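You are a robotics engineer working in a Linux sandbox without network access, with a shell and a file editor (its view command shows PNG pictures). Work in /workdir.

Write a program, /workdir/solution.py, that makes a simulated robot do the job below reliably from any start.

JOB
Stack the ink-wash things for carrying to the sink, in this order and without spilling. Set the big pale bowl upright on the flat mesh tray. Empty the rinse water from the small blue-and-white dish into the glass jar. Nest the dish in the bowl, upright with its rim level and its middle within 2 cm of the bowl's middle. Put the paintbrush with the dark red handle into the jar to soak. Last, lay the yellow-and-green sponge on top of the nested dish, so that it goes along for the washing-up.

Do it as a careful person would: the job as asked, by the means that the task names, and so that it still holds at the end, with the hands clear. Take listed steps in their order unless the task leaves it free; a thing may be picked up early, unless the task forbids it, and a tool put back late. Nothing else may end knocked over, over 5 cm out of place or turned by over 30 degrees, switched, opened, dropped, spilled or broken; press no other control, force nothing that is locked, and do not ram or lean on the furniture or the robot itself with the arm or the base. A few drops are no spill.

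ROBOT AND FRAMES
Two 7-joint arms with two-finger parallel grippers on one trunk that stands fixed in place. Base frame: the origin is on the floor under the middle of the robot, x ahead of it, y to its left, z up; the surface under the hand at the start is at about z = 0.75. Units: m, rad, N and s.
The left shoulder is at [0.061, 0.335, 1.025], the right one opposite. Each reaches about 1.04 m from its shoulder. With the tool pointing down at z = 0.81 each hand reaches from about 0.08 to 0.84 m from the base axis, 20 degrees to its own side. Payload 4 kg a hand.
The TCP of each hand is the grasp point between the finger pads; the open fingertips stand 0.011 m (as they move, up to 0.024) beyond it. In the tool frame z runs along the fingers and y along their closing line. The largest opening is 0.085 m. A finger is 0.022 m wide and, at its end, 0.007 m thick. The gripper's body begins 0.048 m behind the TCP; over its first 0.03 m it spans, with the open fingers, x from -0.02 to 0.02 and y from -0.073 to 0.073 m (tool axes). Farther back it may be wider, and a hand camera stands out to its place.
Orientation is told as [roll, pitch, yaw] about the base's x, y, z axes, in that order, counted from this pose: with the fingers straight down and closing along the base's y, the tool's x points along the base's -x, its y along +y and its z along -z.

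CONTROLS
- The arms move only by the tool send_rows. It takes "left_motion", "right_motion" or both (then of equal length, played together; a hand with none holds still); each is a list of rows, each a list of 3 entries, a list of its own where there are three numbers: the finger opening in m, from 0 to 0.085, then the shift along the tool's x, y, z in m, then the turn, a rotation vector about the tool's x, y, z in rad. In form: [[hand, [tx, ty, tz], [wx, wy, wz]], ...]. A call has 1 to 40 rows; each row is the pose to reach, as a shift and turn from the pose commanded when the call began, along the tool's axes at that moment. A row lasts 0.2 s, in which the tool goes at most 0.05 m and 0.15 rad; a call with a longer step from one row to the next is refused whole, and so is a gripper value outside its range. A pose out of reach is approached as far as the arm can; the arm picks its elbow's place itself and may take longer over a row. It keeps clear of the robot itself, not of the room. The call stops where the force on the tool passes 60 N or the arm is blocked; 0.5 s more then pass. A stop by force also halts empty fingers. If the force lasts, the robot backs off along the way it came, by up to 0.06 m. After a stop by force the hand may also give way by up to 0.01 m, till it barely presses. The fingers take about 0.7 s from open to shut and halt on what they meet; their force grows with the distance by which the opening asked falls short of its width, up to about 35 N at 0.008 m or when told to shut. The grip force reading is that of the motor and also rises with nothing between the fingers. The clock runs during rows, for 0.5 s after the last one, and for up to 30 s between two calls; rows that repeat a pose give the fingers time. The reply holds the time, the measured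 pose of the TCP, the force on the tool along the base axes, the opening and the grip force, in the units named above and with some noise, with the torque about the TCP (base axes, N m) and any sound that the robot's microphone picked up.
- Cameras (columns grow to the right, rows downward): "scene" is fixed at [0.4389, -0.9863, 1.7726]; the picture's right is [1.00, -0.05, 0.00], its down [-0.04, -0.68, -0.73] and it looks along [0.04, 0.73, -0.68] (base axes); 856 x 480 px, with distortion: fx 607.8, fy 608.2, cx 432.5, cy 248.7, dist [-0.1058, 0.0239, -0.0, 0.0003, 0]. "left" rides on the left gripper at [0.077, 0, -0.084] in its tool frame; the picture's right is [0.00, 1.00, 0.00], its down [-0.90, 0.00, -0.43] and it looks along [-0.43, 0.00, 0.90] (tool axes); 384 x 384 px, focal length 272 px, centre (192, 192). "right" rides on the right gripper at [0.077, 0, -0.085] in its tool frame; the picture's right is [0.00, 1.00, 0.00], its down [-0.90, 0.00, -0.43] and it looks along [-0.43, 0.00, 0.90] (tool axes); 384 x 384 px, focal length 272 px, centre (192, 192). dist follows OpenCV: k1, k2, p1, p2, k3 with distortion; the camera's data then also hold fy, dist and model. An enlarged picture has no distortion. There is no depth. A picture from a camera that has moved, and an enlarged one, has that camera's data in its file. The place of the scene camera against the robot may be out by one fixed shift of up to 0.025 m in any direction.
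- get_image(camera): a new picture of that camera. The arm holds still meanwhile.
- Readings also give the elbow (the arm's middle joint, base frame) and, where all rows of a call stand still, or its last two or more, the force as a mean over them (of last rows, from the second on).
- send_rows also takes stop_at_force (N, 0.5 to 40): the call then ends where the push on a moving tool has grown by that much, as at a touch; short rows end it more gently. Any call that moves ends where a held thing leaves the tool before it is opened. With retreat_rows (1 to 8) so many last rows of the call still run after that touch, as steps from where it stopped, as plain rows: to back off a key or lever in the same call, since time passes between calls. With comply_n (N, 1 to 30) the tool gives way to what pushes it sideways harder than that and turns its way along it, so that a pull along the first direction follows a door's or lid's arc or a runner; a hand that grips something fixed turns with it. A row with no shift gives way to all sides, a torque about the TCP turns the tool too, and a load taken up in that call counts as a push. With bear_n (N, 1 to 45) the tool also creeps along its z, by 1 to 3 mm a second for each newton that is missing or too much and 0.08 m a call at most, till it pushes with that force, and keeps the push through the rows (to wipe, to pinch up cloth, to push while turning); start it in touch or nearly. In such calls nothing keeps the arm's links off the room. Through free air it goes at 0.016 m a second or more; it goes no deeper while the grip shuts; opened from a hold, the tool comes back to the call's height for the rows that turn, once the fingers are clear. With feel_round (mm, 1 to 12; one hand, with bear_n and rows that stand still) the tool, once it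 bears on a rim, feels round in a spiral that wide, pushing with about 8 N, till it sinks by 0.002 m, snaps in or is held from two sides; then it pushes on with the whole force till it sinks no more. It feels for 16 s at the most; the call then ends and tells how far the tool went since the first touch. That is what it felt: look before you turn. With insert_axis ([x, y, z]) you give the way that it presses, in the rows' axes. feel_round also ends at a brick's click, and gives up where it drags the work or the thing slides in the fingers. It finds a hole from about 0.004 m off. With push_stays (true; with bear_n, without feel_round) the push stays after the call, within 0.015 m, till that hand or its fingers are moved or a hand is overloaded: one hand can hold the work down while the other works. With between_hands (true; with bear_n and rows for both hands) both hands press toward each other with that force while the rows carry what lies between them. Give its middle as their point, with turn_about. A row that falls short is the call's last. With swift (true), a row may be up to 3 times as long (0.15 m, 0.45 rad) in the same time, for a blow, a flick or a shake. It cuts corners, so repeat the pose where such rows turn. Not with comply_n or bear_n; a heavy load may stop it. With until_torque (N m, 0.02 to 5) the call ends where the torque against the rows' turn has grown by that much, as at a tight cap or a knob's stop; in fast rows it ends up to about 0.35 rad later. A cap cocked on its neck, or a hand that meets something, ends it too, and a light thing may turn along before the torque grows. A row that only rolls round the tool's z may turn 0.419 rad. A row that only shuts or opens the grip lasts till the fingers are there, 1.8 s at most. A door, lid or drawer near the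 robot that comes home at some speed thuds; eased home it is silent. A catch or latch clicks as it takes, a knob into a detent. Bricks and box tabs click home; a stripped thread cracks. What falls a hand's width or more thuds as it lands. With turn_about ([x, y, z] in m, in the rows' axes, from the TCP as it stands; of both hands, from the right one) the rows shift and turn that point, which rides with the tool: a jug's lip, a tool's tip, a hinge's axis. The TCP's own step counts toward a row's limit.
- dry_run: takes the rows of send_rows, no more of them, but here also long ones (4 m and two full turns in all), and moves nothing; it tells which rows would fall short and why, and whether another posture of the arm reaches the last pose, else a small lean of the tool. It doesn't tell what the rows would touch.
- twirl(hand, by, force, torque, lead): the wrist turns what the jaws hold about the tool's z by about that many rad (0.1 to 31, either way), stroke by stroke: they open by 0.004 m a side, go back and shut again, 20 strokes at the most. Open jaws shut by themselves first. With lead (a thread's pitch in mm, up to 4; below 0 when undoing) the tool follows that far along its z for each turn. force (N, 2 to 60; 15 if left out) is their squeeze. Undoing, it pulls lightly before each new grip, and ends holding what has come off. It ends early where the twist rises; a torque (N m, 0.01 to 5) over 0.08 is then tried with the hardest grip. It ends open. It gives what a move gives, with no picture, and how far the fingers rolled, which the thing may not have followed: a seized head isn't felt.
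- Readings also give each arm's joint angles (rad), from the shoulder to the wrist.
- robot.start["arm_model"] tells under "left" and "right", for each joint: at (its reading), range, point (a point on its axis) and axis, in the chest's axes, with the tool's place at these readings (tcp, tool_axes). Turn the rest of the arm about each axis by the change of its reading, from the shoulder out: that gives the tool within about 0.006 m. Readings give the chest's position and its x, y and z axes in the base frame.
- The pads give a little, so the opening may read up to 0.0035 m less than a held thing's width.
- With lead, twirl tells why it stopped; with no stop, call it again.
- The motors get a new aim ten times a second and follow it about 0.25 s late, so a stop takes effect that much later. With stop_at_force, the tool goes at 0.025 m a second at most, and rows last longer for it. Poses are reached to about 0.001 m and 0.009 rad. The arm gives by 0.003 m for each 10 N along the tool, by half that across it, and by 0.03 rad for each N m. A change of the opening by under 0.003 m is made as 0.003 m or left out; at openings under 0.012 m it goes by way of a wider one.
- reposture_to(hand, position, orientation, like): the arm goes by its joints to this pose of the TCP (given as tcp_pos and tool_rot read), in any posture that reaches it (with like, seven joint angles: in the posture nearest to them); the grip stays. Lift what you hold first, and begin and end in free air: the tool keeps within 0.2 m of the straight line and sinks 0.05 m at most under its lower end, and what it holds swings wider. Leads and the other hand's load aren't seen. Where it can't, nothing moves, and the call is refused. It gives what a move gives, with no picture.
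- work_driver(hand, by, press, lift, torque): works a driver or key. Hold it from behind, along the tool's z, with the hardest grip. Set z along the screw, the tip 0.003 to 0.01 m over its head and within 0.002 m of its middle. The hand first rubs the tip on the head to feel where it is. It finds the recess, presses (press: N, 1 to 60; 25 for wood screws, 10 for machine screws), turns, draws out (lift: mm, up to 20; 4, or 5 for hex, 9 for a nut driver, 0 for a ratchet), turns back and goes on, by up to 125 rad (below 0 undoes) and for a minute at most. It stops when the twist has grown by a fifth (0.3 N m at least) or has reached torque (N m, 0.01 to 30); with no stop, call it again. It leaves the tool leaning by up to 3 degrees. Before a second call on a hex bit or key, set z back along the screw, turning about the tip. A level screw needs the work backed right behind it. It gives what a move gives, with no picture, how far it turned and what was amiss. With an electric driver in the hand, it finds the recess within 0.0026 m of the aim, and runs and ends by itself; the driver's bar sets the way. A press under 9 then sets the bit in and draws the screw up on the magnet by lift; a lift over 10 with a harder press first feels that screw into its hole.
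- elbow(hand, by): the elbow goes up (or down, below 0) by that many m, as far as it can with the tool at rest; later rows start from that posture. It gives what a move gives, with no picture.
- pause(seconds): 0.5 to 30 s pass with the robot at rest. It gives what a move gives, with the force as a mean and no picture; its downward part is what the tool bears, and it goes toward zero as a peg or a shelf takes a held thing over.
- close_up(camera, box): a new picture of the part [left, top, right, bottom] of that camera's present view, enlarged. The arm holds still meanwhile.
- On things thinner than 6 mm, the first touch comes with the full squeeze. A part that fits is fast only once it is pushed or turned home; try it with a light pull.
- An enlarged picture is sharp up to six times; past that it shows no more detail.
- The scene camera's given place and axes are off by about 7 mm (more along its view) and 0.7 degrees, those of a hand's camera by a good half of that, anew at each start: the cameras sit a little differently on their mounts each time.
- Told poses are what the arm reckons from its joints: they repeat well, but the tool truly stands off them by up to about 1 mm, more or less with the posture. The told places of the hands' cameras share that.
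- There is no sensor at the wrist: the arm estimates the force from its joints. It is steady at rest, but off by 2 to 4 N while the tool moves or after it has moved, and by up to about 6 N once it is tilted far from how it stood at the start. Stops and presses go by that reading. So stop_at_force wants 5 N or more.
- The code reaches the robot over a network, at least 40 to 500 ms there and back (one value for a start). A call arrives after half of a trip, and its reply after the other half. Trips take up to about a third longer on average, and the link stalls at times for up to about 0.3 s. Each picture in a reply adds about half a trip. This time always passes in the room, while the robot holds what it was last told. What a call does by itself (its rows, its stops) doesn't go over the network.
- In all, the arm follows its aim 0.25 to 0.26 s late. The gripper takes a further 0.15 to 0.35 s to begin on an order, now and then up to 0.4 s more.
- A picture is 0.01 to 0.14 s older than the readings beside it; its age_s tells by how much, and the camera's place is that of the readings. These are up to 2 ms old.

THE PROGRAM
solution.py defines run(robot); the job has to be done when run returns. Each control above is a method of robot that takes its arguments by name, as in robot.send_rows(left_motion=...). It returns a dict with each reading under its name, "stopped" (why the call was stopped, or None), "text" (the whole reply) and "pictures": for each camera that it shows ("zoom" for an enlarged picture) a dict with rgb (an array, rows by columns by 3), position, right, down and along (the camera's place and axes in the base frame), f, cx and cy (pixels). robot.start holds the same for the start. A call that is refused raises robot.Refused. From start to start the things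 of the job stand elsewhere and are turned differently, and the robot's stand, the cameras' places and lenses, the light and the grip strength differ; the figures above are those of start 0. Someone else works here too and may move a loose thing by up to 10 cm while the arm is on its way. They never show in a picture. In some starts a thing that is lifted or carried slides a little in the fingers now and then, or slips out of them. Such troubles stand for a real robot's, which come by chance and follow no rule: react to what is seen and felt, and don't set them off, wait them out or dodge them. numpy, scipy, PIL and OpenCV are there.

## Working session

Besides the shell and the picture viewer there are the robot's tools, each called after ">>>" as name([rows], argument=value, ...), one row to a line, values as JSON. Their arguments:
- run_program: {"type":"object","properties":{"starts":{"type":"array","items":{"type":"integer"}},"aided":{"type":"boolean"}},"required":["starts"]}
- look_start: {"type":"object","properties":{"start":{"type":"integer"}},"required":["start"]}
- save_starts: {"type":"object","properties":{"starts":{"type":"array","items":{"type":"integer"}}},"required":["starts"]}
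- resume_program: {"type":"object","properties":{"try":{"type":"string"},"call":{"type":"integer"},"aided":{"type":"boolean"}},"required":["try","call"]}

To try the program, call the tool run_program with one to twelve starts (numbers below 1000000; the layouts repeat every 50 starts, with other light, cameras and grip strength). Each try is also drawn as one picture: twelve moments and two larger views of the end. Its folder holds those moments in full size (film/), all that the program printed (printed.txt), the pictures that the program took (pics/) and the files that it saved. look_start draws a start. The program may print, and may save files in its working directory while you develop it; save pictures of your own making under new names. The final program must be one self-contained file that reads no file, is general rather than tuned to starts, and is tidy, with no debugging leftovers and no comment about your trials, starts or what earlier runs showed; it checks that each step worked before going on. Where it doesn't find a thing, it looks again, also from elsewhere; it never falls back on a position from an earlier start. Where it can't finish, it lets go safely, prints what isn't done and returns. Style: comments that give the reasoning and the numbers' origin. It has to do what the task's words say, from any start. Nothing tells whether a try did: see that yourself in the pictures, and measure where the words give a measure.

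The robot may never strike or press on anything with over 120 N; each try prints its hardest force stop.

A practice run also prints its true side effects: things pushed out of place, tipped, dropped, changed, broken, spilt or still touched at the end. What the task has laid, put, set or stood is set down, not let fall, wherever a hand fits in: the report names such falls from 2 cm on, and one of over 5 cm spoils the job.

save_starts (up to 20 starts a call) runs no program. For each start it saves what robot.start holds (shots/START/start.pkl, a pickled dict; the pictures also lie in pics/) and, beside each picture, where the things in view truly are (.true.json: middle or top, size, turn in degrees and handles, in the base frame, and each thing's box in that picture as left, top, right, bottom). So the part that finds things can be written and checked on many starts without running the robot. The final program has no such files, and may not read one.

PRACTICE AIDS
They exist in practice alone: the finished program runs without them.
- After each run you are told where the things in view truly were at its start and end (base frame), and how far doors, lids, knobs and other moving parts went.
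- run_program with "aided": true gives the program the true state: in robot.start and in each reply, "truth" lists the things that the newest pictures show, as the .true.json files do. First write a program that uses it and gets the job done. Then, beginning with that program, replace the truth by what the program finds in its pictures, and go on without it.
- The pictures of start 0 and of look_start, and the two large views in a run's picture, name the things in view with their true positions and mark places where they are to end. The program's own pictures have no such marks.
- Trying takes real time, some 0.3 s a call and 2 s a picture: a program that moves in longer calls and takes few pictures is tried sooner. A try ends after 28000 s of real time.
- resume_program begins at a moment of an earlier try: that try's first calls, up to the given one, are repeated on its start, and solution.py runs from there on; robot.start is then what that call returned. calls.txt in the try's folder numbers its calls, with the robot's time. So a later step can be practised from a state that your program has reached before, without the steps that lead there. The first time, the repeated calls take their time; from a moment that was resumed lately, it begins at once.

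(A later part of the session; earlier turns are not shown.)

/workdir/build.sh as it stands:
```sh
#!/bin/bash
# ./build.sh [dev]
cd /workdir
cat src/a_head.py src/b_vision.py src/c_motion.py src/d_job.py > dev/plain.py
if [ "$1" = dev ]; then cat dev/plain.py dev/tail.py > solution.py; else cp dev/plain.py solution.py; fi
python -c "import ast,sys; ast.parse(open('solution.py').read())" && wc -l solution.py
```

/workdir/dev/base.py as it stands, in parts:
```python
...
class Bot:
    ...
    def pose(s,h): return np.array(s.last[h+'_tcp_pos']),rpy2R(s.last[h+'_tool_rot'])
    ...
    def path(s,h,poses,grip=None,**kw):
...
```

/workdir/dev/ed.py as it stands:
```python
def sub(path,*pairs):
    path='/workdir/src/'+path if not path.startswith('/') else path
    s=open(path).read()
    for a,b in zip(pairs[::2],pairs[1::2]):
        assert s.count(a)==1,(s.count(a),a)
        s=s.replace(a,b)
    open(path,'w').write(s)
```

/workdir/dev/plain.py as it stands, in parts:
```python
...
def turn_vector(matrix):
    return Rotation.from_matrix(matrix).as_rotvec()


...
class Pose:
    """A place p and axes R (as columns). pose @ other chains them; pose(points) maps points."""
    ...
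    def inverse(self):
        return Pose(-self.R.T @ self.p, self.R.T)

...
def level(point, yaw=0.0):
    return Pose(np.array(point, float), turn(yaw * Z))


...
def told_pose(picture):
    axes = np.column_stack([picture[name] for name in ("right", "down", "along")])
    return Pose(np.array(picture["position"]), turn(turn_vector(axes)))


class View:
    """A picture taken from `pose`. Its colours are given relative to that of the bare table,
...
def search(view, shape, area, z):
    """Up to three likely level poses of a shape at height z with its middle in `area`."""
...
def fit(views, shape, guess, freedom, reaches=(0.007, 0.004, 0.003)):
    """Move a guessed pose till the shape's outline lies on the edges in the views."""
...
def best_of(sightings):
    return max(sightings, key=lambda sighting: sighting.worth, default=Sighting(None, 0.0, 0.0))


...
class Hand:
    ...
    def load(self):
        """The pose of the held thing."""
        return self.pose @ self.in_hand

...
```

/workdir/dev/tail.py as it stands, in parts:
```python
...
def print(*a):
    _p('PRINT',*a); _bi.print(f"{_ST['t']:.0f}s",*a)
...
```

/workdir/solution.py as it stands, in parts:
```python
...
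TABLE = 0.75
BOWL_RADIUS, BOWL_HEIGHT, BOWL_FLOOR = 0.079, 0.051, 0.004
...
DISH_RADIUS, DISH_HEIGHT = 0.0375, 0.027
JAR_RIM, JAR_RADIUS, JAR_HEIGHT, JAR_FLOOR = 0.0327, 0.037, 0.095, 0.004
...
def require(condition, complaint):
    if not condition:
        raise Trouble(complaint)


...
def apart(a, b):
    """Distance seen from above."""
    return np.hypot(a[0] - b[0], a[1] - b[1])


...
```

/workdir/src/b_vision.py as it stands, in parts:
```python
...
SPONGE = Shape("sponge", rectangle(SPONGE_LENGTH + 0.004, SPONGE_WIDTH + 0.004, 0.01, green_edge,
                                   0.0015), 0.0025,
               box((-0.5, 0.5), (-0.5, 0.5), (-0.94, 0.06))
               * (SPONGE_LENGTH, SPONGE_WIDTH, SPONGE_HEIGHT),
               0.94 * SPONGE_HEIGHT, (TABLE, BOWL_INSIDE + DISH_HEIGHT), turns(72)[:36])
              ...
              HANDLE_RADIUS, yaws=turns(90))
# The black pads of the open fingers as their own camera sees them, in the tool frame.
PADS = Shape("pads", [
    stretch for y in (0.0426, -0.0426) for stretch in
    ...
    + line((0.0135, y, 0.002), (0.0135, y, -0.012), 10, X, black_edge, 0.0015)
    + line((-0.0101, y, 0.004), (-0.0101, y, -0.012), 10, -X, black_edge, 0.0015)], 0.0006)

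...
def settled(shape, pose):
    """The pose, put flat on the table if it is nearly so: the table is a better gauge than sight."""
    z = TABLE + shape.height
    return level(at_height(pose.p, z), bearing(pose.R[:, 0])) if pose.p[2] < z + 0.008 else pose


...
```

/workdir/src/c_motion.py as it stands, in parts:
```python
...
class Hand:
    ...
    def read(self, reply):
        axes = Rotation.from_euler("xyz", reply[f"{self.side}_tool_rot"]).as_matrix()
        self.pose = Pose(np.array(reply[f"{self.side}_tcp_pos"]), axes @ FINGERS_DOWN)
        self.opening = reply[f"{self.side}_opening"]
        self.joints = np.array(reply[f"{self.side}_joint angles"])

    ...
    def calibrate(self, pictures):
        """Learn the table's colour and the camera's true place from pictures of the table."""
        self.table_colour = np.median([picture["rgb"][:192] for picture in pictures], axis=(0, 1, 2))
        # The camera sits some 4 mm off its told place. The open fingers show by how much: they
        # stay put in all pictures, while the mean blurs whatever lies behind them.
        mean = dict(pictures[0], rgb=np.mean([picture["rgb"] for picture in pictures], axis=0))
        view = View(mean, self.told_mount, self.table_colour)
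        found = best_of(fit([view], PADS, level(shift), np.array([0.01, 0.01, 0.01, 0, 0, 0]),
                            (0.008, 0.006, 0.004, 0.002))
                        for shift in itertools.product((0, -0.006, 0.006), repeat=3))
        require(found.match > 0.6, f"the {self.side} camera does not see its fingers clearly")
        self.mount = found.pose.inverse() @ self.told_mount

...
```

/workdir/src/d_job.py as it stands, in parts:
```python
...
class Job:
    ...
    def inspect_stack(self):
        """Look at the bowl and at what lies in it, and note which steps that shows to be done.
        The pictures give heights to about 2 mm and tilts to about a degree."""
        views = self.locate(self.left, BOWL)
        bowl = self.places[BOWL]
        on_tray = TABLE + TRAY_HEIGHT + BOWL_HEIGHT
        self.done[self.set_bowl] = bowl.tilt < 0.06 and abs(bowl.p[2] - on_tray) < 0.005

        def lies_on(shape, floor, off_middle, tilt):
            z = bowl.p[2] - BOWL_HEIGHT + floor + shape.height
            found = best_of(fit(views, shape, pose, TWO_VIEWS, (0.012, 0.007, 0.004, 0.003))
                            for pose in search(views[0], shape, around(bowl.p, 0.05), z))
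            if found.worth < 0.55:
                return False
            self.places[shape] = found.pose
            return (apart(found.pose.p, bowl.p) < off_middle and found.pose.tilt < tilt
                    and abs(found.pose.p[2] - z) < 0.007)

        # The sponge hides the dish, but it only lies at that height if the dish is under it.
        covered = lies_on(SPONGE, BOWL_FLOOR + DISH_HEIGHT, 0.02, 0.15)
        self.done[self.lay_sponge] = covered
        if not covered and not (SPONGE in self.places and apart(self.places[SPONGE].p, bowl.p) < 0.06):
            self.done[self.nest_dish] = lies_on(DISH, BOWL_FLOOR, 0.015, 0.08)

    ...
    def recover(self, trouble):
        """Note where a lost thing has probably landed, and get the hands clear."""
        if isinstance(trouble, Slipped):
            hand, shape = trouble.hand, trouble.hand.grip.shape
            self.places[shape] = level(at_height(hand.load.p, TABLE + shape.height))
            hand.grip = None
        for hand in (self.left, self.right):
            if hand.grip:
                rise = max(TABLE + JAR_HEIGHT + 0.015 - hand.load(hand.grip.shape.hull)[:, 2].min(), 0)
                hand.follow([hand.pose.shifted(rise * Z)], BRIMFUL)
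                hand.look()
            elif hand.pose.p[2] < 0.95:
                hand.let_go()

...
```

```bash
cd /workdir && cat > dev/cal_eval.py <<'E'
import sys,pickle,numpy as np,cv2,json,itertools,glob,re
sys.path.insert(0,'/workdir/dev')
import plain as S
from dataclasses import replace
np.set_printoptions(precision=1,suppress=True,linewidth=200)
NM={'bowl':'water bowl','tray':'mesh tray','dish':'ink dish','jar':'water jar'}
SH={s.name:s for s in (S.BOWL,S.DISH,S.JAR,S.TRAY)}
half={'bowl':0.0255,'dish':0.0135,'jar':0.0465,'tray':0.0075}
def cal(v,mode):
    P=replace(S.PADS,slack=.0006 if mode=='a' else .0012)
    res=[S.fit([v],P,S.level(sh),np.array([.01,.01,.01,0,0,0]),(0.008,0.006,0.004,0.002)) for sh in itertools.product((0,-.006,.006),repeat=3)]
    b=S.best_of(res)
    second=max([r.match for r in res if np.linalg.norm(r.pose.p-b.pose.p)>.002],default=0)
    return b,second
out={}
for p in sorted(glob.glob('/workdir/runs/02[5679]_*/log.pkl')):
    start=int(re.search(r'start(\d+)',p)[1]); lay=start%50
    L=pickle.load(open(p,'rb'))
    truth={}
    try:
        for t in json.load(open(f'/workdir/shots/{lay}/pics/000_scene.true.json'))['things']:
            if 'centre' in t: truth[t['name']]=np.array(t['centre'])
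    except FileNotFoundError: pass
    for side in('left','right'):
        E=[e for e in L if e['cam']==side]
        pics=[e['pic'] for e in E[:3]]
        e=[e for e in E if 'tool' in e][0]; told=S.Pose(*e['tool']).inverse()@S.told_pose(e['pic'])
        tc=np.median([q['rgb'][:192] for q in pics],axis=(0,1,2))
        v=S.View(dict(pics[0],rgb=np.mean([q['rgb'] for q in pics],axis=0)),told,tc)
        a,a2=cal(v,'a'); b,b2=cal(v,'b')
        c=S.fit([v],S.PADS,b.pose,np.array([.01,.01,.01,.01,.01,.01]),(0.003,0.002))
        print(p.split('/')[-2],side,f"a {a.match:.2f}/{a2:.2f} b {b.match:.2f}/{b2:.2f} c {c.match:.2f}",'b',b.pose.p*1e3,'b-a',(b.pose.p-a.pose.p)*1e3,'c turn',np.degrees(S.turn_vector(c.pose.R)),flush=True)
        for name in (('tray','bowl') if side=='left' else ('jar','dish')):
            two=[e for e in E if any(f[0]=='fit' and f[1]==name and f[2]>.65 for f in e['fits'])][:2]
            if len(two)<2 or NM[name] not in truth: continue
            f=[f for f in two[0]['fits'] if f[0]=='fit' and f[1]==name][0]
            for k,r in (('0',None),('b',b),('c',c)):
                mount=(r.pose.inverse()@told) if r else told
                vs=[]
                for e in two:
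                    w=S.View(e['pic'],S.Pose(*e['tool'])@mount,tc); w.free=np.unpackbits(e['free']).reshape(384,384); vs.append(w)
                g=S.fit(vs,SH[name],S.Pose(f[3],f[4]),S.TWO_VIEWS,(0.012,0.007,0.004,0.003))
                err=(g.pose(-half[name]*S.Z)-truth[NM[name]])*1e3
                if np.linalg.norm(err)<25: out.setdefault((name,k),[]).append(err)
for k,v in sorted(out.items()):
    v=np.array(v); print(k,len(v),'mean',v.mean(0),'sd',v.std(0),'max',np.abs(v).max(0))
E
timeout 570 python dev/cal_eval.py 2>&1 | cut -c1-150
```

```text
025_start0 left a 0.96/0.56 b 1.00/0.57 c 0.97 b [ 2.5 -0.9 -2.1] b-a [ 0.  0. -0.] c turn [0.3 0.3 0.4]
025_start0 right a 0.97/0.54 b 1.00/0.57 c 0.97 b [-1.8  0.2  2.8] b-a [ 0. -0. -0.] c turn [-0.4  0.2 -0. ]
025_start1 left a 0.88/0.51 b 1.00/0.58 c 0.96 b [ 2.8  1.9 -4.2] b-a [ 0. -0.  0.] c turn [-0.3  0.1  0.2]
025_start1 right a 0.97/0.56 b 1.00/0.58 c 0.97 b [ 0.5 -1.2 -2.5] b-a [ 0. -0.  0.] c turn [-0.  -0.1 -0.1]
025_start16 left a 0.88/0.57 b 1.00/0.59 c 0.95 b [ 1.5 -0.6  3. ] b-a [ 0. -0. -0.] c turn [0.1 0.3 0.3]
025_start16 right a 0.99/0.53 b 1.00/0.69 c 0.99 b [-0.3 -2.  -1.4] b-a [ 0. -0.  0.] c turn [-0.1  0.   0. ]
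025_start17 left a 0.96/0.45 b 1.00/0.57 c 0.97 b [4.4 1.  0.7] b-a [0. 0. 0.] c turn [0.3 0.3 0.1]
025_start17 right a 0.99/0.54 b 1.00/0.58 c 0.99 b [-0.2  0.7 -2.2] b-a [0. 0. 0.] c turn [ 0.   0.3 -0.1]
025_start18 left a 0.94/0.53 b 1.00/0.59 c 0.97 b [-2.2  0.9 -5.8] b-a [ 0. -0.  0.] c turn [-0.2  0.1  0.1]
025_start18 right a 0.85/0.47 b 1.00/0.61 c 0.97 b [-2.1  0.1  5.4] b-a [-0. -0. -0.] c turn [-0.6  0.2  0.1]
025_start19 left a 0.96/0.45 b 0.97/0.58 c 0.96 b [-6.2 -2.1  6.9] b-a [0. 0. 0.] c turn [0.1 0.3 0.4]
025_start19 right a 0.99/0.50 b 1.00/0.57 c 0.99 b [ 4.8 -2.3 -6.4] b-a [ 0. -0.  0.] c turn [-0.3  0.2  0.1]
025_start4 left a 1.00/0.56 b 1.00/0.59 c 1.00 b [-0.2  2.7  0.4] b-a [-0. -0. -0.] c turn [0.1 0.1 0.3]
025_start4 right a 0.86/0.56 b 1.00/0.59 c 0.96 b [-6.6  2.   3.5] b-a [-0.  0.  0.] c turn [-0.1 -0.  -0.4]
025_start6 left a 0.99/0.48 b 1.00/0.50 c 0.99 b [ 0.5 -3.1 -6. ] b-a [ 0.  0. -0.] c turn [0.4 0.  0.5]
025_start6 right a 0.95/0.45 b 1.00/0.51 c 0.99 b [ 0.5  2.9 -8.2] b-a [0. 0. 0.] c turn [-0.   0.  -0.1]
025_start7 left a 0.97/0.47 b 0.99/0.58 c 0.97 b [ 1.  -0.2  2.9] b-a [ 0.  0. -0.] c turn [ 0.2  0.4 -0. ]
025_start7 right a 0.95/0.43 b 1.00/0.59 c 1.00 b [ 1.  -4.7 -1.4] b-a [ 0. -0. -0.] c turn [0.  0.2 0.5]
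026_start50 left a 0.95/0.43 b 1.00/0.60 c 0.97 b [-4.3  3.4 -1.9] b-a [0. 0. 0.] c turn [ 0.2  0.1 -0.1]
026_start50 right a 0.82/0.50 b 1.00/0.58 c 1.00 b [-1.7 -0.7 -2.3] b-a [-0. -0. -0.] c turn [-0.5  0.2  0.3]
026_start52 left a 1.00/0.44 b 1.00/0.52 c 1.00 b [ 3.2  3.2 -4.8] b-a [-0.  0.  0.] c turn [0.3 0.2 0. ]
026_start52 right a 0.96/0.50 b 1.00/0.58 c 0.97 b [-6.4  3.7  5.8] b-a [ 0. -0. -0.] c turn [-0.4  0.3 -0.1]
026_start53 left a 0.95/0.45 b 1.00/0.58 c 0.99 b [ 2.9 -4.3 -2. ] b-a [-0.2  0.1 -0.3] c turn [0.3 0.2 0.6]
026_start53 right a 1.00/0.54 b 1.00/0.58 c 1.00 b [ 0.6  0.6 -1.9] b-a [-0. -0.  0.] c turn [-0.4  0.  -0. ]
026_start54 left a 1.00/0.54 b 1.00/0.56 c 1.00 b [ 3.5 -0.3 -5.1] b-a [0. 0. 0.] c turn [0.3 0.1 0.1]
026_start54 right a 0.99/0.54 b 1.00/0.57 c 0.99 b [ 0.6 -1.4 -2.1] b-a [ 0. -0.  0.] c turn [-0.1  0.  -0. ]
026_start55 left a 0.89/0.41 b 0.95/0.56 c 0.94 b [-6.  -7.   2.5] b-a [-0.  0. -0.] c turn [0.7 0.4 0.5]
026_start55 right a 0.99/0.45 b 1.00/0.56 c 0.99 b [ 2.5  2.5 -1.5] b-a [ 0. -0.  0.] c turn [-0.3  0.  -0.2]
026_start57 left a 0.97/0.57 b 1.00/0.60 c 0.95 b [-0.5 -1.2  5.3] b-a [-0.1  0.   0. ] c turn [0.2 0.3 0.2]
026_start57 right a 1.00/0.48 b 1.00/0.56 c 1.00 b [ 1.5 -1.3 -3.5] b-a [0. 0. 0.] c turn [-0.   0.2 -0. ]
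026_start58 left a 0.84/0.50 b 1.00/0.59 c 0.99 b [-0.2 -0.2  1.6] b-a [ 0. -0.  0.] c turn [-0.3  0.2  0.4]
026_start58 right a 0.97/0.47 b 1.00/0.55 c 0.99 b [-0.6 -2.5 -3.7] b-a [0. 0. 0.] c turn [0.2 0.2 0.2]
026_start59 left a 0.74/0.58 b 1.00/0.60 c 0.99 b [-1.   0.9 -6.6] b-a [-0.2  0.1  0. ] c turn [1.  0.1 0.2]
026_start59 right a 0.99/0.55 b 1.00/0.64 c 0.99 b [-3.8 -2.2  0.5] b-a [ 0. -0.  0.] c turn [ 0.2  0.2 -0. ]
026_start60 left a 0.97/0.45 b 0.99/0.54 c 0.97 b [  1.8  -2.9 -11. ] b-a [0. 0. 0.] c turn [0.6 0.2 0.4]
026_start60 right a 0.99/0.54 b 1.00/0.56 c 0.97 b [-3.   1.1 -4.2] b-a [ 0. -0.  0.] c turn [ 0.   0.1 -0.2]
026_start62 left a 0.97/0.57 b 1.00/0.61 c 0.96 b [-1.  -2.5 -0.9] b-a [0. 0. 0.] c turn [0.5 0.1 0.2]
026_start62 right a 0.97/0.39 b 1.00/0.59 c 0.99 b [-1.1  3.3 -4.4] b-a [ 0. -0.  0.] c turn [-0.2 -0.  -0.5]
026_start64 left a 0.96/0.53 b 1.00/0.56 c 0.99 b [-2.3 -2.1 -4.1] b-a [0. 0. 0.] c turn [ 0.5 -0.1  0.6]
026_start64 right a 0.99/0.40 b 1.00/0.43 c 1.00 b [ 4.2  2.2 -2.1] b-a [-0.   0.  -0.1] c turn [-0.4  0.2 -0.1]
026_start66 left a 0.97/0.40 b 1.00/0.57 c 0.99 b [ 1.4 -1.4 -5.4] b-a [0. 0. 0.] c turn [0.3 0.2 0.3]
026_start66 right a 0.99/0.51 b 1.00/0.57 c 0.99 b [-1.6 -0.9 -5.8] b-a [ 0. -0.  0.] c turn [ 0.2  0.1 -0.2]
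027_start102 left a 1.00/0.41 b 1.00/0.57 c 1.00 b [-1.7  5.4  0.3] b-a [ 0.  0. -0.] c turn [ 0.1 -0.1  0.1]
027_start102 right a 0.99/0.42 b 1.00/0.57 c 0.99 b [ 1.5  1.  -8.9] b-a [ 0.  0. -0.] c turn [-0.3  0.1 -0.3]
027_start104 left a 1.00/0.49 b 1.00/0.53 c 1.00 b [ 6.6 -1.4 -0.8] b-a [ 0.  0. -0.] c turn [0.5 0.1 0.4]
027_start104 right a 0.91/0.56 b 1.00/0.59 c 0.95 b [-3.8 -1.7  2.6] b-a [ 0.  0. -0.] c turn [ 0.2  0.1 -0.1]
027_start107 left a 0.93/0.45 b 1.00/0.60 c 0.97 b [2.9 4.1 2.9] b-a [0. 0. 0.] c turn [-0.1  0.2 -0.5]
027_start107 right a 0.96/0.47 b 1.00/0.57 c 0.99 b [ 0.4  1.5 -5. ] b-a [0. 0. 0.] c turn [-0.   0.1 -0.6]
027_start109 left a 0.97/0.37 b 1.00/0.59 c 1.00 b [ 1.5 -2.4 -1. ] b-a [0. 0. 0.] c turn [ 0.4 -0.  -0. ]
027_start109 right a 0.96/0.54 b 1.00/0.59 c 0.97 b [-2.8 -3.4  5.4] b-a [ 0.  0. -0.] c turn [ 0.3  0.4 -0. ]
027_start114 left a 0.96/0.55 b 1.00/0.56 c 0.96 b [-1.2 -0.8  1.8] b-a [0. 0. 0.] c turn [0.2 0.2 0.4]
027_start114 right a 0.99/0.36 b 1.00/0.56 c 0.99 b [ 4.5  1.7 -3.6] b-a [ 0. -0.  0.] c turn [-0.1  0.4 -0.1]
027_start116 left a 0.91/0.51 b 1.00/0.53 c 0.97 b [2.  3.1 0.9] b-a [-0. -0.  0.] c turn [-0.2  0.   0.3]
027_start116 right a 0.97/0.46 b 1.00/0.61 c 1.00 b [-2.5  1.9  7.9] b-a [ 0. -0. -0.] c turn [-0.4 -0.1  0. ]
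029_start157 left a 0.96/0.38 b 1.00/0.49 c 0.97 b [ 2.5 -4.1 -5.4] b-a [ 0. -0.  0.] c turn [0.2 0.2 0.6]
029_start157 right a 0.86/0.58 b 1.00/0.61 c 1.00 b [-1.8  2.8  4.9] b-a [ 0. -0.  0.] c turn [-0.6  0.2  0.1]
029_start20 left a 0.96/0.55 b 1.00/0.58 c 0.96 b [-1.9  3.   6.6] b-a [ 0. -0. -0.] c turn [0.2 0.2 0.2]
029_start20 right a 0.96/0.56 b 1.00/0.64 c 0.97 b [-6.5 -4.1  7.4] b-a [ 0.  0. -0.] c turn [0.3 0.2 0.3]
029_start21 left a 0.96/0.57 b 1.00/0.56 c 0.97 b [ 1.1 -0.8 -5.2] b-a [0. 0. 0.] c turn [0.5 0.3 0.2]
029_start21 right a 0.94/0.43 b 1.00/0.57 c 0.96 b [-4.3  6.1  3.4] b-a [ 0. -0. -0.] c turn [-0.6 -0.1 -0.6]
029_start22 left a 0.89/0.54 b 1.00/0.55 c 0.99 b [-3.  -0.4 -1.3] b-a [-0. -0.  0.] c turn [-0.   0.   0.5]
029_start22 right a 1.00/0.51 b 1.00/0.57 c 1.00 b [ 0.7 -0.6 -3.4] b-a [ 0. -0.  0.] c turn [-0.1  0.1  0.1]
029_start23 left a 0.86/0.52 b 1.00/0.61 c 0.99 b [1.7 5.5 6.5] b-a [0. 0. 0.] c turn [ 0.2  0.1 -0.4]
029_start23 right a 0.95/0.42 b 1.00/0.60 c 0.99 b [ 2.4 -2.5  1.1] b-a [ 0.1  0.1 -0.1] c turn [ 0.4  0.3 -0. ]
029_start24 left a 0.99/0.53 b 1.00/0.59 c 0.99 b [-3.7  4.4  6.5] b-a [ 0.  0. -0.] c turn [-0.1  0.3  0.2]
029_start24 right a 0.99/0.55 b 1.00/0.57 c 0.99 b [-0.3  1.7  0.9] b-a [ 0. -0. -0.] c turn [-0.1  0.3 -0.3]
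029_start25 left a 0.93/0.56 b 0.99/0.60 c 0.99 b [-2.5 -2.4  5. ] b-a [ 0. -0. -0.] c turn [0.2 0.2 0.6]
029_start25 right a 0.96/0.55 b 1.00/0.58 c 0.96 b [-2.6  3.3  3.4] b-a [ 0. -0. -0.] c turn [-0.6  0.2 -0.4]
029_start26 left a 0.96/0.41 b 1.00/0.50 c 0.96 b [ 4.8  2.8 -7.6] b-a [ 0. -0.  0.] c turn [-0. -0. -0.]
029_start26 right a 0.99/0.50 b 1.00/0.42 c 0.99 b [ 3.7  2.8 -4.9] b-a [-0. -0. -0.] c turn [-0.5  0.1 -0.4]
029_start27 left a 0.45/0.38 b 1.00/0.53 c 0.99 b [ 0.1 -2.2 -6.4] b-a [ 1.9 -1.5 -4. ] c turn [ 1.   0.2 -0.1]
029_start27 right a 0.99/0.55 b 1.00/0.57 c 0.99 b [ 4.8  1.1 -1.1] b-a [ 0. -0. -0.] c turn [-0.3  0.2 -0.1]
029_start28 left a 0.95/0.55 b 1.00/0.58 c 0.97 b [-2.1 -0.4 -0.4] b-a [0. 0. 0.] c turn [ 0.2  0.1 -0.1]
029_start28 right a 1.00/0.42 b 1.00/0.55 c 1.00 b [ 5.5 -5.6 -2.8] b-a [ 0. -0.  0.] c turn [-0.1  0.3  0.4]
029_start29 left a 0.96/0.51 b 1.00/0.57 c 0.96 b [-0.8 -2.1 -4.9] b-a [0. 0. 0.] c turn [0.5 0.  0.4]
029_start29 right a 0.82/0.47 b 1.00/0.61 c 1.00 b [-0.7  0.  -0.2] b-a [-0. -0. -0.] c turn [-0.6  0.2  0.2]
('bowl', '0') 28 mean [ 0.2 -0.6  2.3] sd [3.  3.  4.1] max [ 8.3  6.6 12.3]
('bowl', 'b') 28 mean [-0.2 -0.4  0.9] sd [1.  0.9 0.4] max [2.1 2.6 1.5]
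('bowl', 'c') 28 mean [-0.5  0.3  0.8] sd [0.9 0.8 0.3] max [1.9 1.7 1.4]
('dish', '0') 28 mean [ 0.2 -0.6  3.1] sd [2.5 2.5 4.8] max [ 5.2  6.3 10.8]
('dish', 'b') 28 mean [-0.1  0.3  2.1] sd [0.9 0.7 0.5] max [2.1 1.5 3.2]
('dish', 'c') 28 mean [-0.4 -0.2  2. ] sd [0.8 0.6 0.5] max [2.2 1.5 3. ]
('jar', '0') 28 mean [-0.6 -0.6  2. ] sd [2.7 2.5 4.6] max [7.3 5.4 9.9]
('jar', 'b') 28 mean [-0.2  0.1  1. ] sd [1.4 0.7 0.5] max [3.7 1.6 2. ]
('jar', 'c') 28 mean [-0.8 -0.2  1. ] sd [1.2 0.9 0.5] max [3.2 2.2 1.9]
('tray', '0') 28 mean [ 0.9 -0.2  1.5] sd [2.7 3.1 4.3] max [ 5.6  6.6 11.2]
('tray', 'b') 28 mean [ 0.4 -0.5  0. ] sd [0.9 1.2 0.4] max [2.3 3.  1.1]
('tray', 'c') 28 mean [-0.2 -0.2 -0.1] sd [0.8 1.1 0.5] max [1.8 2.7 1.4]
```

```bash
cd /workdir && rm -rf src_ctx5 && cp -r src src_ctx5 && cd dev && cat > p6.py <<'E'
from ed import sub
sub('b_vision.py',
'''# The black pads of the open fingers as their own camera sees them, in the tool frame.
''','''# The black pads of the open fingers as their own camera sees them, in the tool frame. The slack
# allows for a camera that is turned on its mount by a degree or so.
''',
'''-X, black_edge, 0.0015)], 0.0006)''','''-X, black_edge, 0.0015)], 0.0012)''',
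'''    """The pose, put flat on the table if it is nearly so: the table is a better gauge than sight."""''',
'''    """The pose, put flat on the table if nearly so: the table is a better gauge than sight."""''')
sub('c_motion.py',
'''        self.table_colour = np.median([picture["rgb"][:192] for picture in pictures], axis=(0, 1, 2))
''','''        images = np.array([picture["rgb"] for picture in pictures])
        self.table_colour = np.median(images[:, :192], axis=(0, 1, 2))     # the half without fingers
''',
'''        mean = dict(pictures[0], rgb=np.mean([picture["rgb"] for picture in pictures], axis=0))
        view = View(mean, self.told_mount, self.table_colour)
''','''        view = View(dict(pictures[0], rgb=images.mean(0)), self.told_mount, self.table_colour)
''',
'''        require(found.match > 0.6, f"the {self.side} camera''','''        # A fit that has caught only one of the two fingers matches by little more than half.
        require(found.match > 0.75, f"the {self.side} camera''')
sub('d_job.py',
'''        covered = lies_on(SPONGE, BOWL_FLOOR + DISH_HEIGHT, 0.02, 0.15)
        self.done[self.lay_sponge] = covered
        if not covered and not (SPONGE in self.places and apart(self.places[SPONGE].p, bowl.p) < 0.06):
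''','''        self.done[self.lay_sponge] = lies_on(SPONGE, BOWL_FLOOR + DISH_HEIGHT, 0.02, 0.15)
        if SPONGE not in self.places or apart(self.places[SPONGE].p, bowl.p) > 0.06:
''',
'''                rise = max(TABLE + JAR_HEIGHT + 0.015 - hand.load(hand.grip.shape.hull)[:, 2].min(), 0)
''','''                lowest = hand.load(hand.grip.shape.hull)[:, 2].min()
                rise = max(TABLE + JAR_HEIGHT + 0.015 - lowest, 0)
''')
E
python p6.py && cd .. && ./build.sh && awk 'length>100 {print FILENAME": "FNR": "length}' solution.py; python -m pyflakes solution.py 2>&1 | head; python - <<'E'
import ast,re
s=open('/workdir/solution.py').read()
t=ast.parse(s)
names=set()
for n in ast.walk(t):
    if isinstance(n,(ast.FunctionDef,ast.ClassDef)): names.add(n.name)
    if isinstance(n,ast.Name) and isinstance(n.ctx,ast.Store): names.add(n.id)
    if isinstance(n,ast.Attribute) and isinstance(n.ctx,ast.Store): names.add(n.attr)
for n in sorted(names):
    if len(re.findall(r'\b'+n+r'\b',s))<2: print('once:',n)
E
grep -n -i -E "trial|start [0-9]|earlier run|debug|practice" solution.py
```

```text
1387 solution.py
solution.py: 772: 101
python3.13: No module named pyflakes
once: __call__
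once: __matmul__
```

```bash
cd /workdir && sed -i 's|axis=(0, 1, 2))     # the half without fingers|axis=(0, 1, 2))    # above the fingers|' src/c_motion.py && ./build.sh && awk 'length>100 {print FILENAME": "FNR": "length}' solution.py; sed -n 768,784p solution.py; tail -5 solution.py
```

```text
1387 solution.py

    def calibrate(self, pictures):
        """Learn the table's colour and the camera's true place from pictures of the table."""
        images = np.array([picture["rgb"] for picture in pictures])
        self.table_colour = np.median(images[:, :192], axis=(0, 1, 2))    # above the fingers
        # The camera sits some 4 mm off its told place. The open fingers show by how much: they
        # stay put in all pictures, while the mean blurs whatever lies behind them.
        view = View(dict(pictures[0], rgb=images.mean(0)), self.told_mount, self.table_colour)
        found = best_of(fit([view], PADS, level(shift), np.array([0.01, 0.01, 0.01, 0, 0, 0]),
                            (0.008, 0.006, 0.004, 0.002))
                        for shift in itertools.product((0, -0.006, 0.006), repeat=3))
        # A fit that has caught only one of the two fingers matches by little more than half.
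        require(found.match > 0.75, f"the {self.side} camera does not see its fingers clearly")
        self.mount = found.pose.inverse() @ self.told_mount

    def would_see(self, tool, points):
        """The share of the points that would be in view with the tool at another pose."""
        print("Not done: " + "; ".join(undone) if undone else "All done.")


def run(robot):
    Job(robot).run()
```

>>> run_program(starts=[30,31,32,33,34,35,36,37,38,39])

```text
start 30: the program ran to its end; ended at 482 s after 189 calls; force stops 0; side effects: none; picture: runs/030_start30/film.png
truly, at the start (base frame, m): water bowl middle [0.44, 0.066, 0.775], turned 153.0 degrees; mesh tray middle [0.366, 0.536, 0.758], turned -19.0 degrees; ink dish middle [0.493, -0.109, 0.763], turned 153.0 degrees; water jar middle [0.372, -0.239, 0.797], turned 117.0 degrees; water bowl top [0.44, 0.066, 0.754], turned 153.0 degrees; wash brush middle [0.66, -0.17, 0.754], turned -4.0 degrees; sponge middle [0.86, -0.281, 0.766]
truly, at the end (base frame, m): water bowl middle [0.363, 0.539, 0.792], turned -122.0 degrees; mesh tray middle [0.366, 0.536, 0.758], turned -19.0 degrees; ink dish middle [0.363, 0.539, 0.784], turned -118.0 degrees; water jar middle [0.372, -0.239, 0.797], turned 117.0 degrees; wash brush middle [0.359, -0.223, 0.836], turned -47.0 degrees; sponge middle [0.362, 0.537, 0.813]; rubber stamp middle [0.74, -0.51, 0.839], turned -84.0 degrees; flower page middle [0.682, 0.373, 0.764], turned to -0.0 degrees (shut 0.0, open 184.0); sketchbook middle [0.676, 0.372, 0.761], turned -124.0 degrees; sketchbook cover middle [0.68, 0.369, 0.751], turned to -0.0 degrees (shut 0.0, open 90.0); pink ink brush pen middle [0.754, 0.353, 0.769], turned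 24.0 degrees; case of medium leads middle [0.713, 0.671, 0.753], turned -54.0 degrees; eraser middle [0.62, 0.765, 0.756], turned -18.0 degrees
truly, parts that move: flower page turns from 0 (shut) to 184 (open) degrees: -0 at the start, -0 to -0 on the way, -0 at the end; sketchbook cover turns from 0 (shut) to 90 (open) degrees: -0 at the start, -0 to -0 on the way, -0 at the end
Trouble: the bowl is no longer where it was
All done.

start 31: the program ran to its end; ended at 414 s after 176 calls; force stops 0; side effects: none; picture: runs/030_start31/film.png
truly, at the start (base frame, m): water bowl middle [0.298, 0.138, 0.775], turned 1.0 degrees; mesh tray middle [0.354, 0.408, 0.758], turned 94.0 degrees; ink dish middle [0.411, -0.202, 0.763], turned 70.0 degrees; water jar middle [0.367, -0.346, 0.797], turned 86.0 degrees; water bowl top [0.298, 0.138, 0.754], turned 1.0 degrees; wash brush middle [0.561, -0.25, 0.754], turned -31.0 degrees; sponge middle [0.809, -0.269, 0.766]
truly, at the end (base frame, m): water bowl middle [0.353, 0.408, 0.792], turned 77.0 degrees; mesh tray middle [0.354, 0.408, 0.758], turned 94.0 degrees; ink dish middle [0.352, 0.408, 0.784], turned 97.0 degrees; water jar middle [0.367, -0.346, 0.797], turned 86.0 degrees; wash brush middle [0.365, -0.326, 0.836], turned -88.0 degrees; sponge middle [0.354, 0.407, 0.813]; rubber stamp middle [0.69, -0.56, 0.839], turned -84.0 degrees; flower page middle [0.632, 0.323, 0.764], turned to -0.0 degrees (shut 0.0, open 184.0); sketchbook middle [0.626, 0.322, 0.761], turned -124.0 degrees; ink pad middle [0.714, -0.7, 0.807], turned -90.0 degrees; ink pad lid middle [0.786, -0.7, 0.831], turned to 150.0 degrees (shut 0.0, open 150.0)
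truly, parts that move: flower page turns from 0 (shut) to 184 (open) degrees: -0 at the start, -0 to -0 on the way, -0 at the end; sketchbook cover turns from 0 (shut) to 90 (open) degrees: -0 at the start, -0 to -0 on the way, -0 at the end; fern page turns from 0 (shut) to 184 (open) degrees: -0 at the start, -0 to -0 on the way, -0 at the end; ink pad lid turns from 0 (shut) to 150 (open) degrees: 150 at the start, 150 to 150 on the way, 150 at the end
All done.

start 32: the program ran to its end; ended at 469 s after 189 calls; force stops 0; side effects: none; picture: runs/030_start32/film.png
truly, at the start (base frame, m): water bowl middle [0.356, 0.258, 0.775], turned 81.0 degrees; mesh tray middle [0.349, 0.455, 0.758], turned 142.0 degrees; ink dish middle [0.461, -0.16, 0.763], turned 47.0 degrees; water jar middle [0.518, -0.386, 0.797], turned -53.0 degrees; water bowl top [0.356, 0.258, 0.754], turned 81.0 degrees; wash brush middle [0.66, -0.27, 0.754], turned -4.0 degrees; sponge middle [0.822, -0.349, 0.766]; list card middle [0.605, -0.015, 0.751], turned -95.0 degrees
truly, at the end (base frame, m): water bowl middle [0.349, 0.456, 0.792], turned 139.0 degrees; mesh tray middle [0.349, 0.455, 0.758], turned 142.0 degrees; ink dish middle [0.348, 0.456, 0.784], turned 142.0 degrees; water jar middle [0.518, -0.386, 0.797], turned -53.0 degrees; water bowl top [0.349, 0.456, 0.771], turned 139.0 degrees; wash brush middle [0.51, -0.405, 0.836], turned 73.0 degrees; sponge middle [0.348, 0.458, 0.813]; eraser middle [0.62, 0.665, 0.756], turned -18.0 degrees; case of medium leads middle [0.712, 0.571, 0.753], turned -54.0 degrees; flower page middle [0.682, 0.273, 0.764], turned to -0.0 degrees (shut 0.0, open 184.0); sketchbook middle [0.676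, 0.272, 0.761], turned -124.0 degrees; sketchbook cover middle [0.68, 0.269, 0.751], turned to -0.0 degrees (shut 0.0, open 90.0); soft drawing pencil middle [0.645, 0.724, 0.753], turned -95.0 degrees; mechanical pencil middle [0.787, 0.541, 0.754], turned -97.0 degrees; medium drawing pencil middle [0.646, 0.757, 0.753], turned -92.0 degrees; wash card middle [0.615, -0.17, 0.751], turned -88.0 degrees
truly, parts that move: flower page turns from 0 (shut) to 184 (open) degrees: -0 at the start, -0 to -0 on the way, -0 at the end; sketchbook cover turns from 0 (shut) to 90 (open) degrees: -0 at the start, -0 to -0 on the way, -0 at the end
Trouble: the dish is not in the right hand
All done.

start 33: the program ran to its end; ended at 554 s after 240 calls; force stops 0; side effects: none; picture: runs/030_start33/film.png
truly, at the start (base frame, m): water bowl middle [0.356, 0.053, 0.775], turned 176.0 degrees; mesh tray middle [0.337, 0.254, 0.758], turned -172.0 degrees; ink dish middle [0.439, -0.237, 0.763], turned 3.0 degrees; water jar middle [0.564, -0.289, 0.797], turned 85.0 degrees; water bowl top [0.356, 0.053, 0.754], turned 176.0 degrees; wash brush middle [0.725, -0.217, 0.754], turned -178.0 degrees; sponge middle [0.843, -0.327, 0.766]; list card middle [0.605, 0.035, 0.751], turned -95.0 degrees; wash card middle [0.615, -0.12, 0.751], turned -88.0 degrees
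truly, at the end (base frame, m): water bowl middle [0.339, 0.251, 0.792], turned -76.0 degrees; mesh tray middle [0.337, 0.254, 0.758], turned -172.0 degrees; ink dish middle [0.34, 0.252, 0.784], turned -172.0 degrees; water jar middle [0.564, -0.289, 0.797], turned 85.0 degrees; wash brush middle [0.568, -0.269, 0.836], turned -103.0 degrees; sponge middle [0.332, 0.251, 0.813]; rubber stamp middle [0.74, -0.56, 0.839], turned -84.0 degrees; flower page middle [0.682, 0.323, 0.764], turned to -0.0 degrees (shut 0.0, open 184.0); sketchbook middle [0.676, 0.322, 0.761], turned -124.0 degrees; pink ink brush pen middle [0.754, 0.303, 0.769], turned 24.0 degrees; ink pad middle [0.764, -0.7, 0.807], turned -90.0 degrees
truly, parts that move: flower page turns from 0 (shut) to 184 (open) degrees: -0 at the start, -0 to -0 on the way, -0 at the end; sketchbook cover turns from 0 (shut) to 90 (open) degrees: -0 at the start, -0 to -0 on the way, -0 at the end; fern page turns from 0 (shut) to 184 (open) degrees: -0 at the start, -0 to -0 on the way, -0 at the end; ink pad lid turns from 0 (shut) to 150 (open) degrees: 150 at the start, 150 to 150 on the way, 150 at the end
Trouble: the brush is not in the right hand
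Trouble: the fingers missed the brush
All done.

start 34: the program ran to its end; ended at 475 s after 186 calls; force stops 0; side effects: none; picture: runs/030_start34/film.png
truly, at the start (base frame, m): water bowl middle [0.38, 0.078, 0.775], turned 14.0 degrees; mesh tray middle [0.436, 0.494, 0.758], turned 87.0 degrees; ink dish middle [0.376, -0.146, 0.763], turned 180.0 degrees; water jar middle [0.378, -0.325, 0.797], turned 63.0 degrees; water bowl top [0.38, 0.078, 0.754], turned 14.0 degrees; wash brush middle [0.894, -0.167, 0.754], turned 77.0 degrees; sponge middle [0.617, -0.303, 0.766]; list card middle [0.605, 0.035, 0.751], turned -95.0 degrees
truly, at the end (base frame, m): water bowl middle [0.439, 0.5, 0.792], turned 24.0 degrees; mesh tray middle [0.436, 0.494, 0.758], turned 87.0 degrees; ink dish middle [0.439, 0.5, 0.784], turned -124.0 degrees; water jar middle [0.378, -0.325, 0.797], turned 63.0 degrees; wash brush middle [0.377, -0.346, 0.836], turned 91.0 degrees; sponge middle [0.439, 0.499, 0.813]; rubber stamp middle [0.74, -0.56, 0.839], turned -84.0 degrees; flower page middle [0.682, 0.323, 0.764], turned to -0.0 degrees (shut 0.0, open 184.0); sketchbook middle [0.676, 0.322, 0.761], turned -124.0 degrees; eraser middle [0.62, 0.715, 0.756], turned -18.0 degrees; case of medium leads middle [0.712, 0.621, 0.753], turned -54.0 degrees; pink ink brush pen middle [0.754, 0.303, 0.769], turned 24.0 degrees; ink pad middle [0.764, -0.7, 0.807], turned -90.0 degrees; mechanical pencil middle [0.787, 0.591, 0.754], turned -97.0 degrees; soft drawing pencil middle [0.645, 0.774, 0.753], turned -95.0 degrees
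truly, parts that move: flower page turns from 0 (shut) to 184 (open) degrees: -0 at the start, -0 to -0 on the way, -0 at the end; sketchbook cover turns from 0 (shut) to 90 (open) degrees: -0 at the start, -0 to -0 on the way, -0 at the end
Trouble: the bowl is no longer where it was
All done.

start 35: the program ran to its end; ended at 418 s after 171 calls; force stops 0; side effects: none; picture: runs/030_start35/film.png
truly, at the start (base frame, m): water bowl middle [0.367, 0.058, 0.775], turned 47.0 degrees; mesh tray middle [0.339, 0.352, 0.758], turned -115.0 degrees; ink dish middle [0.339, -0.168, 0.763], turned 29.0 degrees; water jar middle [0.49, -0.344, 0.797], turned -38.0 degrees; water bowl top [0.367, 0.058, 0.754], turned 47.0 degrees; wash brush middle [0.507, -0.172, 0.754], turned 75.0 degrees; sponge middle [0.688, -0.385, 0.766]; list card middle [0.605, -0.015, 0.751], turned -95.0 degrees; swatch card middle [0.725, 0.005, 0.751], turned -86.0 degrees; flower page middle [0.682, 0.273, 0.764], turned to -0.0 degrees (shut 0.0, open 184.0); sketchbook middle [0.676, 0.272, 0.761], turned -124.0 degrees
truly, at the end (base frame, m): water bowl middle [0.337, 0.35, 0.792], turned 79.0 degrees; mesh tray middle [0.339, 0.352, 0.758], turned -115.0 degrees; ink dish middle [0.337, 0.35, 0.784], turned 29.0 degrees; water jar middle [0.49, -0.344, 0.797], turned -38.0 degrees; wash brush middle [0.49, -0.365, 0.836], turned 91.0 degrees; sponge middle [0.337, 0.35, 0.813]; eraser middle [0.62, 0.665, 0.756], turned -18.0 degrees; rubber stamp middle [0.74, -0.61, 0.839], turned -84.0 degrees; case of medium leads middle [0.712, 0.571, 0.753], turned -54.0 degrees; flower page middle [0.682, 0.273, 0.764], turned to -0.0 degrees (shut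 0.0, open 184.0); sketchbook middle [0.676, 0.272, 0.761], turned -124.0 degrees; sketchbook cover middle [0.68, 0.269, 0.751], turned to -0.0 degrees (shut 0.0, open 90.0); soft drawing pencil middle [0.645, 0.724, 0.753], turned -95.0 degrees; mechanical pencil middle [0.787, 0.541, 0.754], turned -97.0 degrees; medium drawing pencil middle [0.646, 0.757, 0.753], turned -92.0 degrees; wash card middle [0.615, -0.17, 0.751], turned -88.0 degrees
truly, parts that move: flower page turns from 0 (shut) to 184 (open) degrees: -0 at the start, -0 to -0 on the way, -0 at the end; sketchbook cover turns from 0 (shut) to 90 (open) degrees: -0 at the start, -0 to -0 on the way, -0 at the end
All done.

start 36: the program ran to its end; ended at 447 s after 196 calls; force stops 0; side effects: none; picture: runs/030_start36/film.png
truly, at the start (base frame, m): water bowl middle [0.384, 0.142, 0.775], turned -167.0 degrees; mesh tray middle [0.4, 0.493, 0.758], turned -75.0 degrees; ink dish middle [0.355, -0.164, 0.763], turned 136.0 degrees; water jar middle [0.332, -0.061, 0.797], turned -90.0 degrees; water bowl top [0.384, 0.142, 0.754], turned -167.0 degrees; wash brush middle [0.669, -0.251, 0.754], turned -45.0 degrees; sponge middle [0.476, -0.245, 0.766]; list card middle [0.605, 0.085, 0.751], turned -95.0 degrees
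truly, at the end (base frame, m): water bowl middle [0.401, 0.5, 0.792], turned -141.0 degrees; mesh tray middle [0.4, 0.493, 0.758], turned -75.0 degrees; ink dish middle [0.401, 0.5, 0.784], turned -147.0 degrees; water jar middle [0.332, -0.061, 0.797], turned -90.0 degrees; wash brush middle [0.312, -0.056, 0.836], turned -16.0 degrees; sponge middle [0.399, 0.5, 0.813]; rubber stamp middle [0.74, -0.51, 0.839], turned -84.0 degrees; flower page middle [0.682, 0.373, 0.764], turned to -0.0 degrees (shut 0.0, open 184.0); sketchbook middle [0.676, 0.372, 0.761], turned -124.0 degrees; sketchbook cover middle [0.68, 0.369, 0.751], turned to -0.0 degrees (shut 0.0, open 90.0); pink ink brush pen middle [0.754, 0.353, 0.769], turned 24.0 degrees; case of medium leads middle [0.713, 0.671, 0.753], turned -54.0 degrees; highlighter button middle [0.748, 0.623, 0.757], slid to -0.0 (shut 0.0, open 0.012); eraser middle [0.62, 0.765, 0.756], turned -18.0 degrees
truly, parts that move: flower page turns from 0 (shut) to 184 (open) degrees: -0 at the start, -0 to -0 on the way, -0 at the end; fern page turns from 0 (shut) to 184 (open) degrees: -0 at the start, -0 to -0 on the way, -0 at the end; sketchbook cover turns from 0 (shut) to 90 (open) degrees: -0 at the start, -0 to -0 on the way, -0 at the end; highlighter button slides from 0 (shut) to 12 (open) mm: -0 at the start, -0 to -0 on the way, -0 at the end
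Trouble: the dish is no longer where it was
All done.

start 37: the program ran to its end; ended at 391 s after 174 calls; force stops 0; side effects: none; picture: runs/030_start37/film.png
truly, at the start (base frame, m): water bowl middle [0.41, 0.307, 0.775], turned 99.0 degrees; mesh tray middle [0.394, 0.549, 0.758], turned 43.0 degrees; ink dish middle [0.309, -0.013, 0.763], turned 129.0 degrees; water jar middle [0.362, -0.213, 0.797], turned -30.0 degrees; water bowl top [0.41, 0.307, 0.754], turned 99.0 degrees; wash brush middle [0.556, -0.169, 0.754], turned -167.0 degrees; sponge middle [0.725, -0.273, 0.766]; list card middle [0.605, 0.085, 0.751], turned -95.0 degrees
truly, at the end (base frame, m): water bowl middle [0.388, 0.55, 0.792], turned -153.0 degrees; mesh tray middle [0.394, 0.549, 0.758], turned 43.0 degrees; ink dish middle [0.388, 0.551, 0.784], turned 160.0 degrees; water jar middle [0.362, -0.213, 0.797], turned -30.0 degrees; wash brush middle [0.375, -0.229, 0.836], turned 122.0 degrees; sponge middle [0.387, 0.55, 0.813]; rubber stamp middle [0.74, -0.51, 0.839], turned -84.0 degrees; flower page middle [0.682, 0.373, 0.764], turned to -0.0 degrees (shut 0.0, open 184.0); sketchbook middle [0.675, 0.372, 0.761], turned -124.0 degrees; sketchbook cover middle [0.68, 0.369, 0.751], turned to -0.0 degrees (shut 0.0, open 90.0); pink ink brush pen middle [0.754, 0.353, 0.769], turned 24.0 degrees; ink pad middle [0.764, -0.65, 0.807], turned -90.0 degrees; case of medium leads middle [0.712, 0.671, 0.753], turned -54.0 degrees; eraser middle [0.62, 0.765, 0.756], turned -18.0 degrees
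truly, parts that move: flower page turns from 0 (shut) to 184 (open) degrees: -0 at the start, -0 to -0 on the way, -0 at the end; sketchbook cover turns from 0 (shut) to 90 (open) degrees: -0 at the start, -0 to -0 on the way, -0 at the end; fern page turns from 0 (shut) to 184 (open) degrees: -0 at the start, -0 to -0 on the way, -0 at the end
All done.

start 38: the program ran to its end; ended at 465 s after 180 calls; force stops 0; side effects: none; picture: runs/030_start38/film.png
truly, at the start (base frame, m): water bowl middle [0.307, 0.008, 0.775], turned 94.0 degrees; mesh tray middle [0.283, 0.282, 0.758], turned 110.0 degrees; ink dish middle [0.453, -0.128, 0.763], turned -18.0 degrees; water jar middle [0.432, -0.267, 0.797], turned -172.0 degrees; water bowl top [0.307, 0.008, 0.754], turned 94.0 degrees; wash brush middle [0.763, -0.294, 0.754], turned 66.0 degrees; sponge middle [0.629, -0.251, 0.766]
truly, at the end (base frame, m): water bowl middle [0.285, 0.284, 0.792], turned 153.0 degrees; mesh tray middle [0.283, 0.282, 0.758], turned 110.0 degrees; ink dish middle [0.286, 0.284, 0.784], turned 4.0 degrees; water jar middle [0.432, -0.267, 0.797], turned -172.0 degrees; water bowl top [0.285, 0.284, 0.771], turned 153.0 degrees; wash brush middle [0.432, -0.287, 0.836], turned 92.0 degrees; sponge middle [0.278, 0.285, 0.813]; flower page middle [0.632, 0.323, 0.764], turned to -0.0 degrees (shut 0.0, open 184.0); sketchbook middle [0.625, 0.322, 0.761], turned -124.0 degrees; sketchbook cover middle [0.63, 0.319, 0.751], turned to -0.0 degrees (shut 0.0, open 90.0); pink ink brush pen middle [0.704, 0.303, 0.769], turned 24.0 degrees; highlighter middle [0.763, 0.549, 0.756], turned -107.0 degrees; pen cap middle [0.765, 0.377, 0.755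], turned -171.0 degrees; medium fineliner middle [0.775, 0.325, 0.755], turned -171.0 degrees; pen cap middle [0.728, 0.238, 0.757], turned 24.0 degrees
truly, parts that move: flower page turns from 0 (shut) to 184 (open) degrees: -0 at the start, -0 to -0 on the way, -0 at the end; sketchbook cover turns from 0 (shut) to 90 (open) degrees: -0 at the start, -0 to -0 on the way, -0 at the end; fern page turns from 0 (shut) to 184 (open) degrees: -0 at the start, -0 to -0 on the way, -0 at the end; ink pad lid turns from 0 (shut) to 150 (open) degrees: 150 at the start, 150 to 150 on the way, 150 at the end
All done.

start 39: the program ran to its end; ended at 386 s after 156 calls; force stops 0; side effects: ink dish tipped; spilled 23 ml or g; ink dish was dropped, not set down; something was spilt; picture: runs/030_start39/film.png
truly, at the start (base frame, m): water bowl middle [0.355, 0.072, 0.775], turned 99.0 degrees; mesh tray middle [0.365, 0.447, 0.758], turned -16.0 degrees; ink dish middle [0.385, -0.128, 0.763], turned 98.0 degrees; water jar middle [0.349, -0.238, 0.797], turned -102.0 degrees; water bowl top [0.355, 0.072, 0.754], turned 99.0 degrees; wash brush middle [0.494, -0.338, 0.754], turned 3.0 degrees; sponge middle [0.824, -0.303, 0.766]
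truly, at the end (base frame, m): water bowl middle [0.366, 0.444, 0.792], turned -179.0 degrees; mesh tray middle [0.365, 0.447, 0.758], turned -16.0 degrees; ink dish middle [0.308, -0.153, 0.763], turned -64.0 degrees; water jar middle [0.349, -0.238, 0.797], turned -102.0 degrees; water bowl top [0.366, 0.444, 0.771], turned -179.0 degrees; wash brush middle [0.494, -0.338, 0.754], turned 3.0 degrees; sponge middle [0.824, -0.303, 0.766]; rubber stamp middle [0.74, -0.56, 0.839], turned -84.0 degrees; flower page middle [0.682, 0.323, 0.764], turned to -0.0 degrees (shut 0.0, open 184.0); sketchbook middle [0.676, 0.322, 0.761], turned -124.0 degrees; sketchbook cover middle [0.68, 0.319, 0.751], turned to -0.0 degrees (shut 0.0, open 90.0); pink ink brush pen middle [0.754, 0.303, 0.769], turned 24.0 degrees; ink pad middle [0.764, -0.7, 0.807], turned -90.0 degrees
truly, parts that move: flower page turns from 0 (shut) to 184 (open) degrees: -0 at the start, -0 to -0 on the way, -0 at the end; sketchbook cover turns from 0 (shut) to 90 (open) degrees: -0 at the start, -0 to -0 on the way, -0 at the end; ink pad lid turns from 0 (shut) to 150 (open) degrees: 150 at the start, 150 to 150 on the way, 150 at the end
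Trouble: the dish is not in the right hand
Trouble: the right arm fell short
Trouble: the dish is not to be found
Trouble: the right arm fell short
Trouble: the right arm fell short
Not done: empty the dish into the jar; nest the dish in the bowl; put the brush into the jar; lay the sponge on the dish
```

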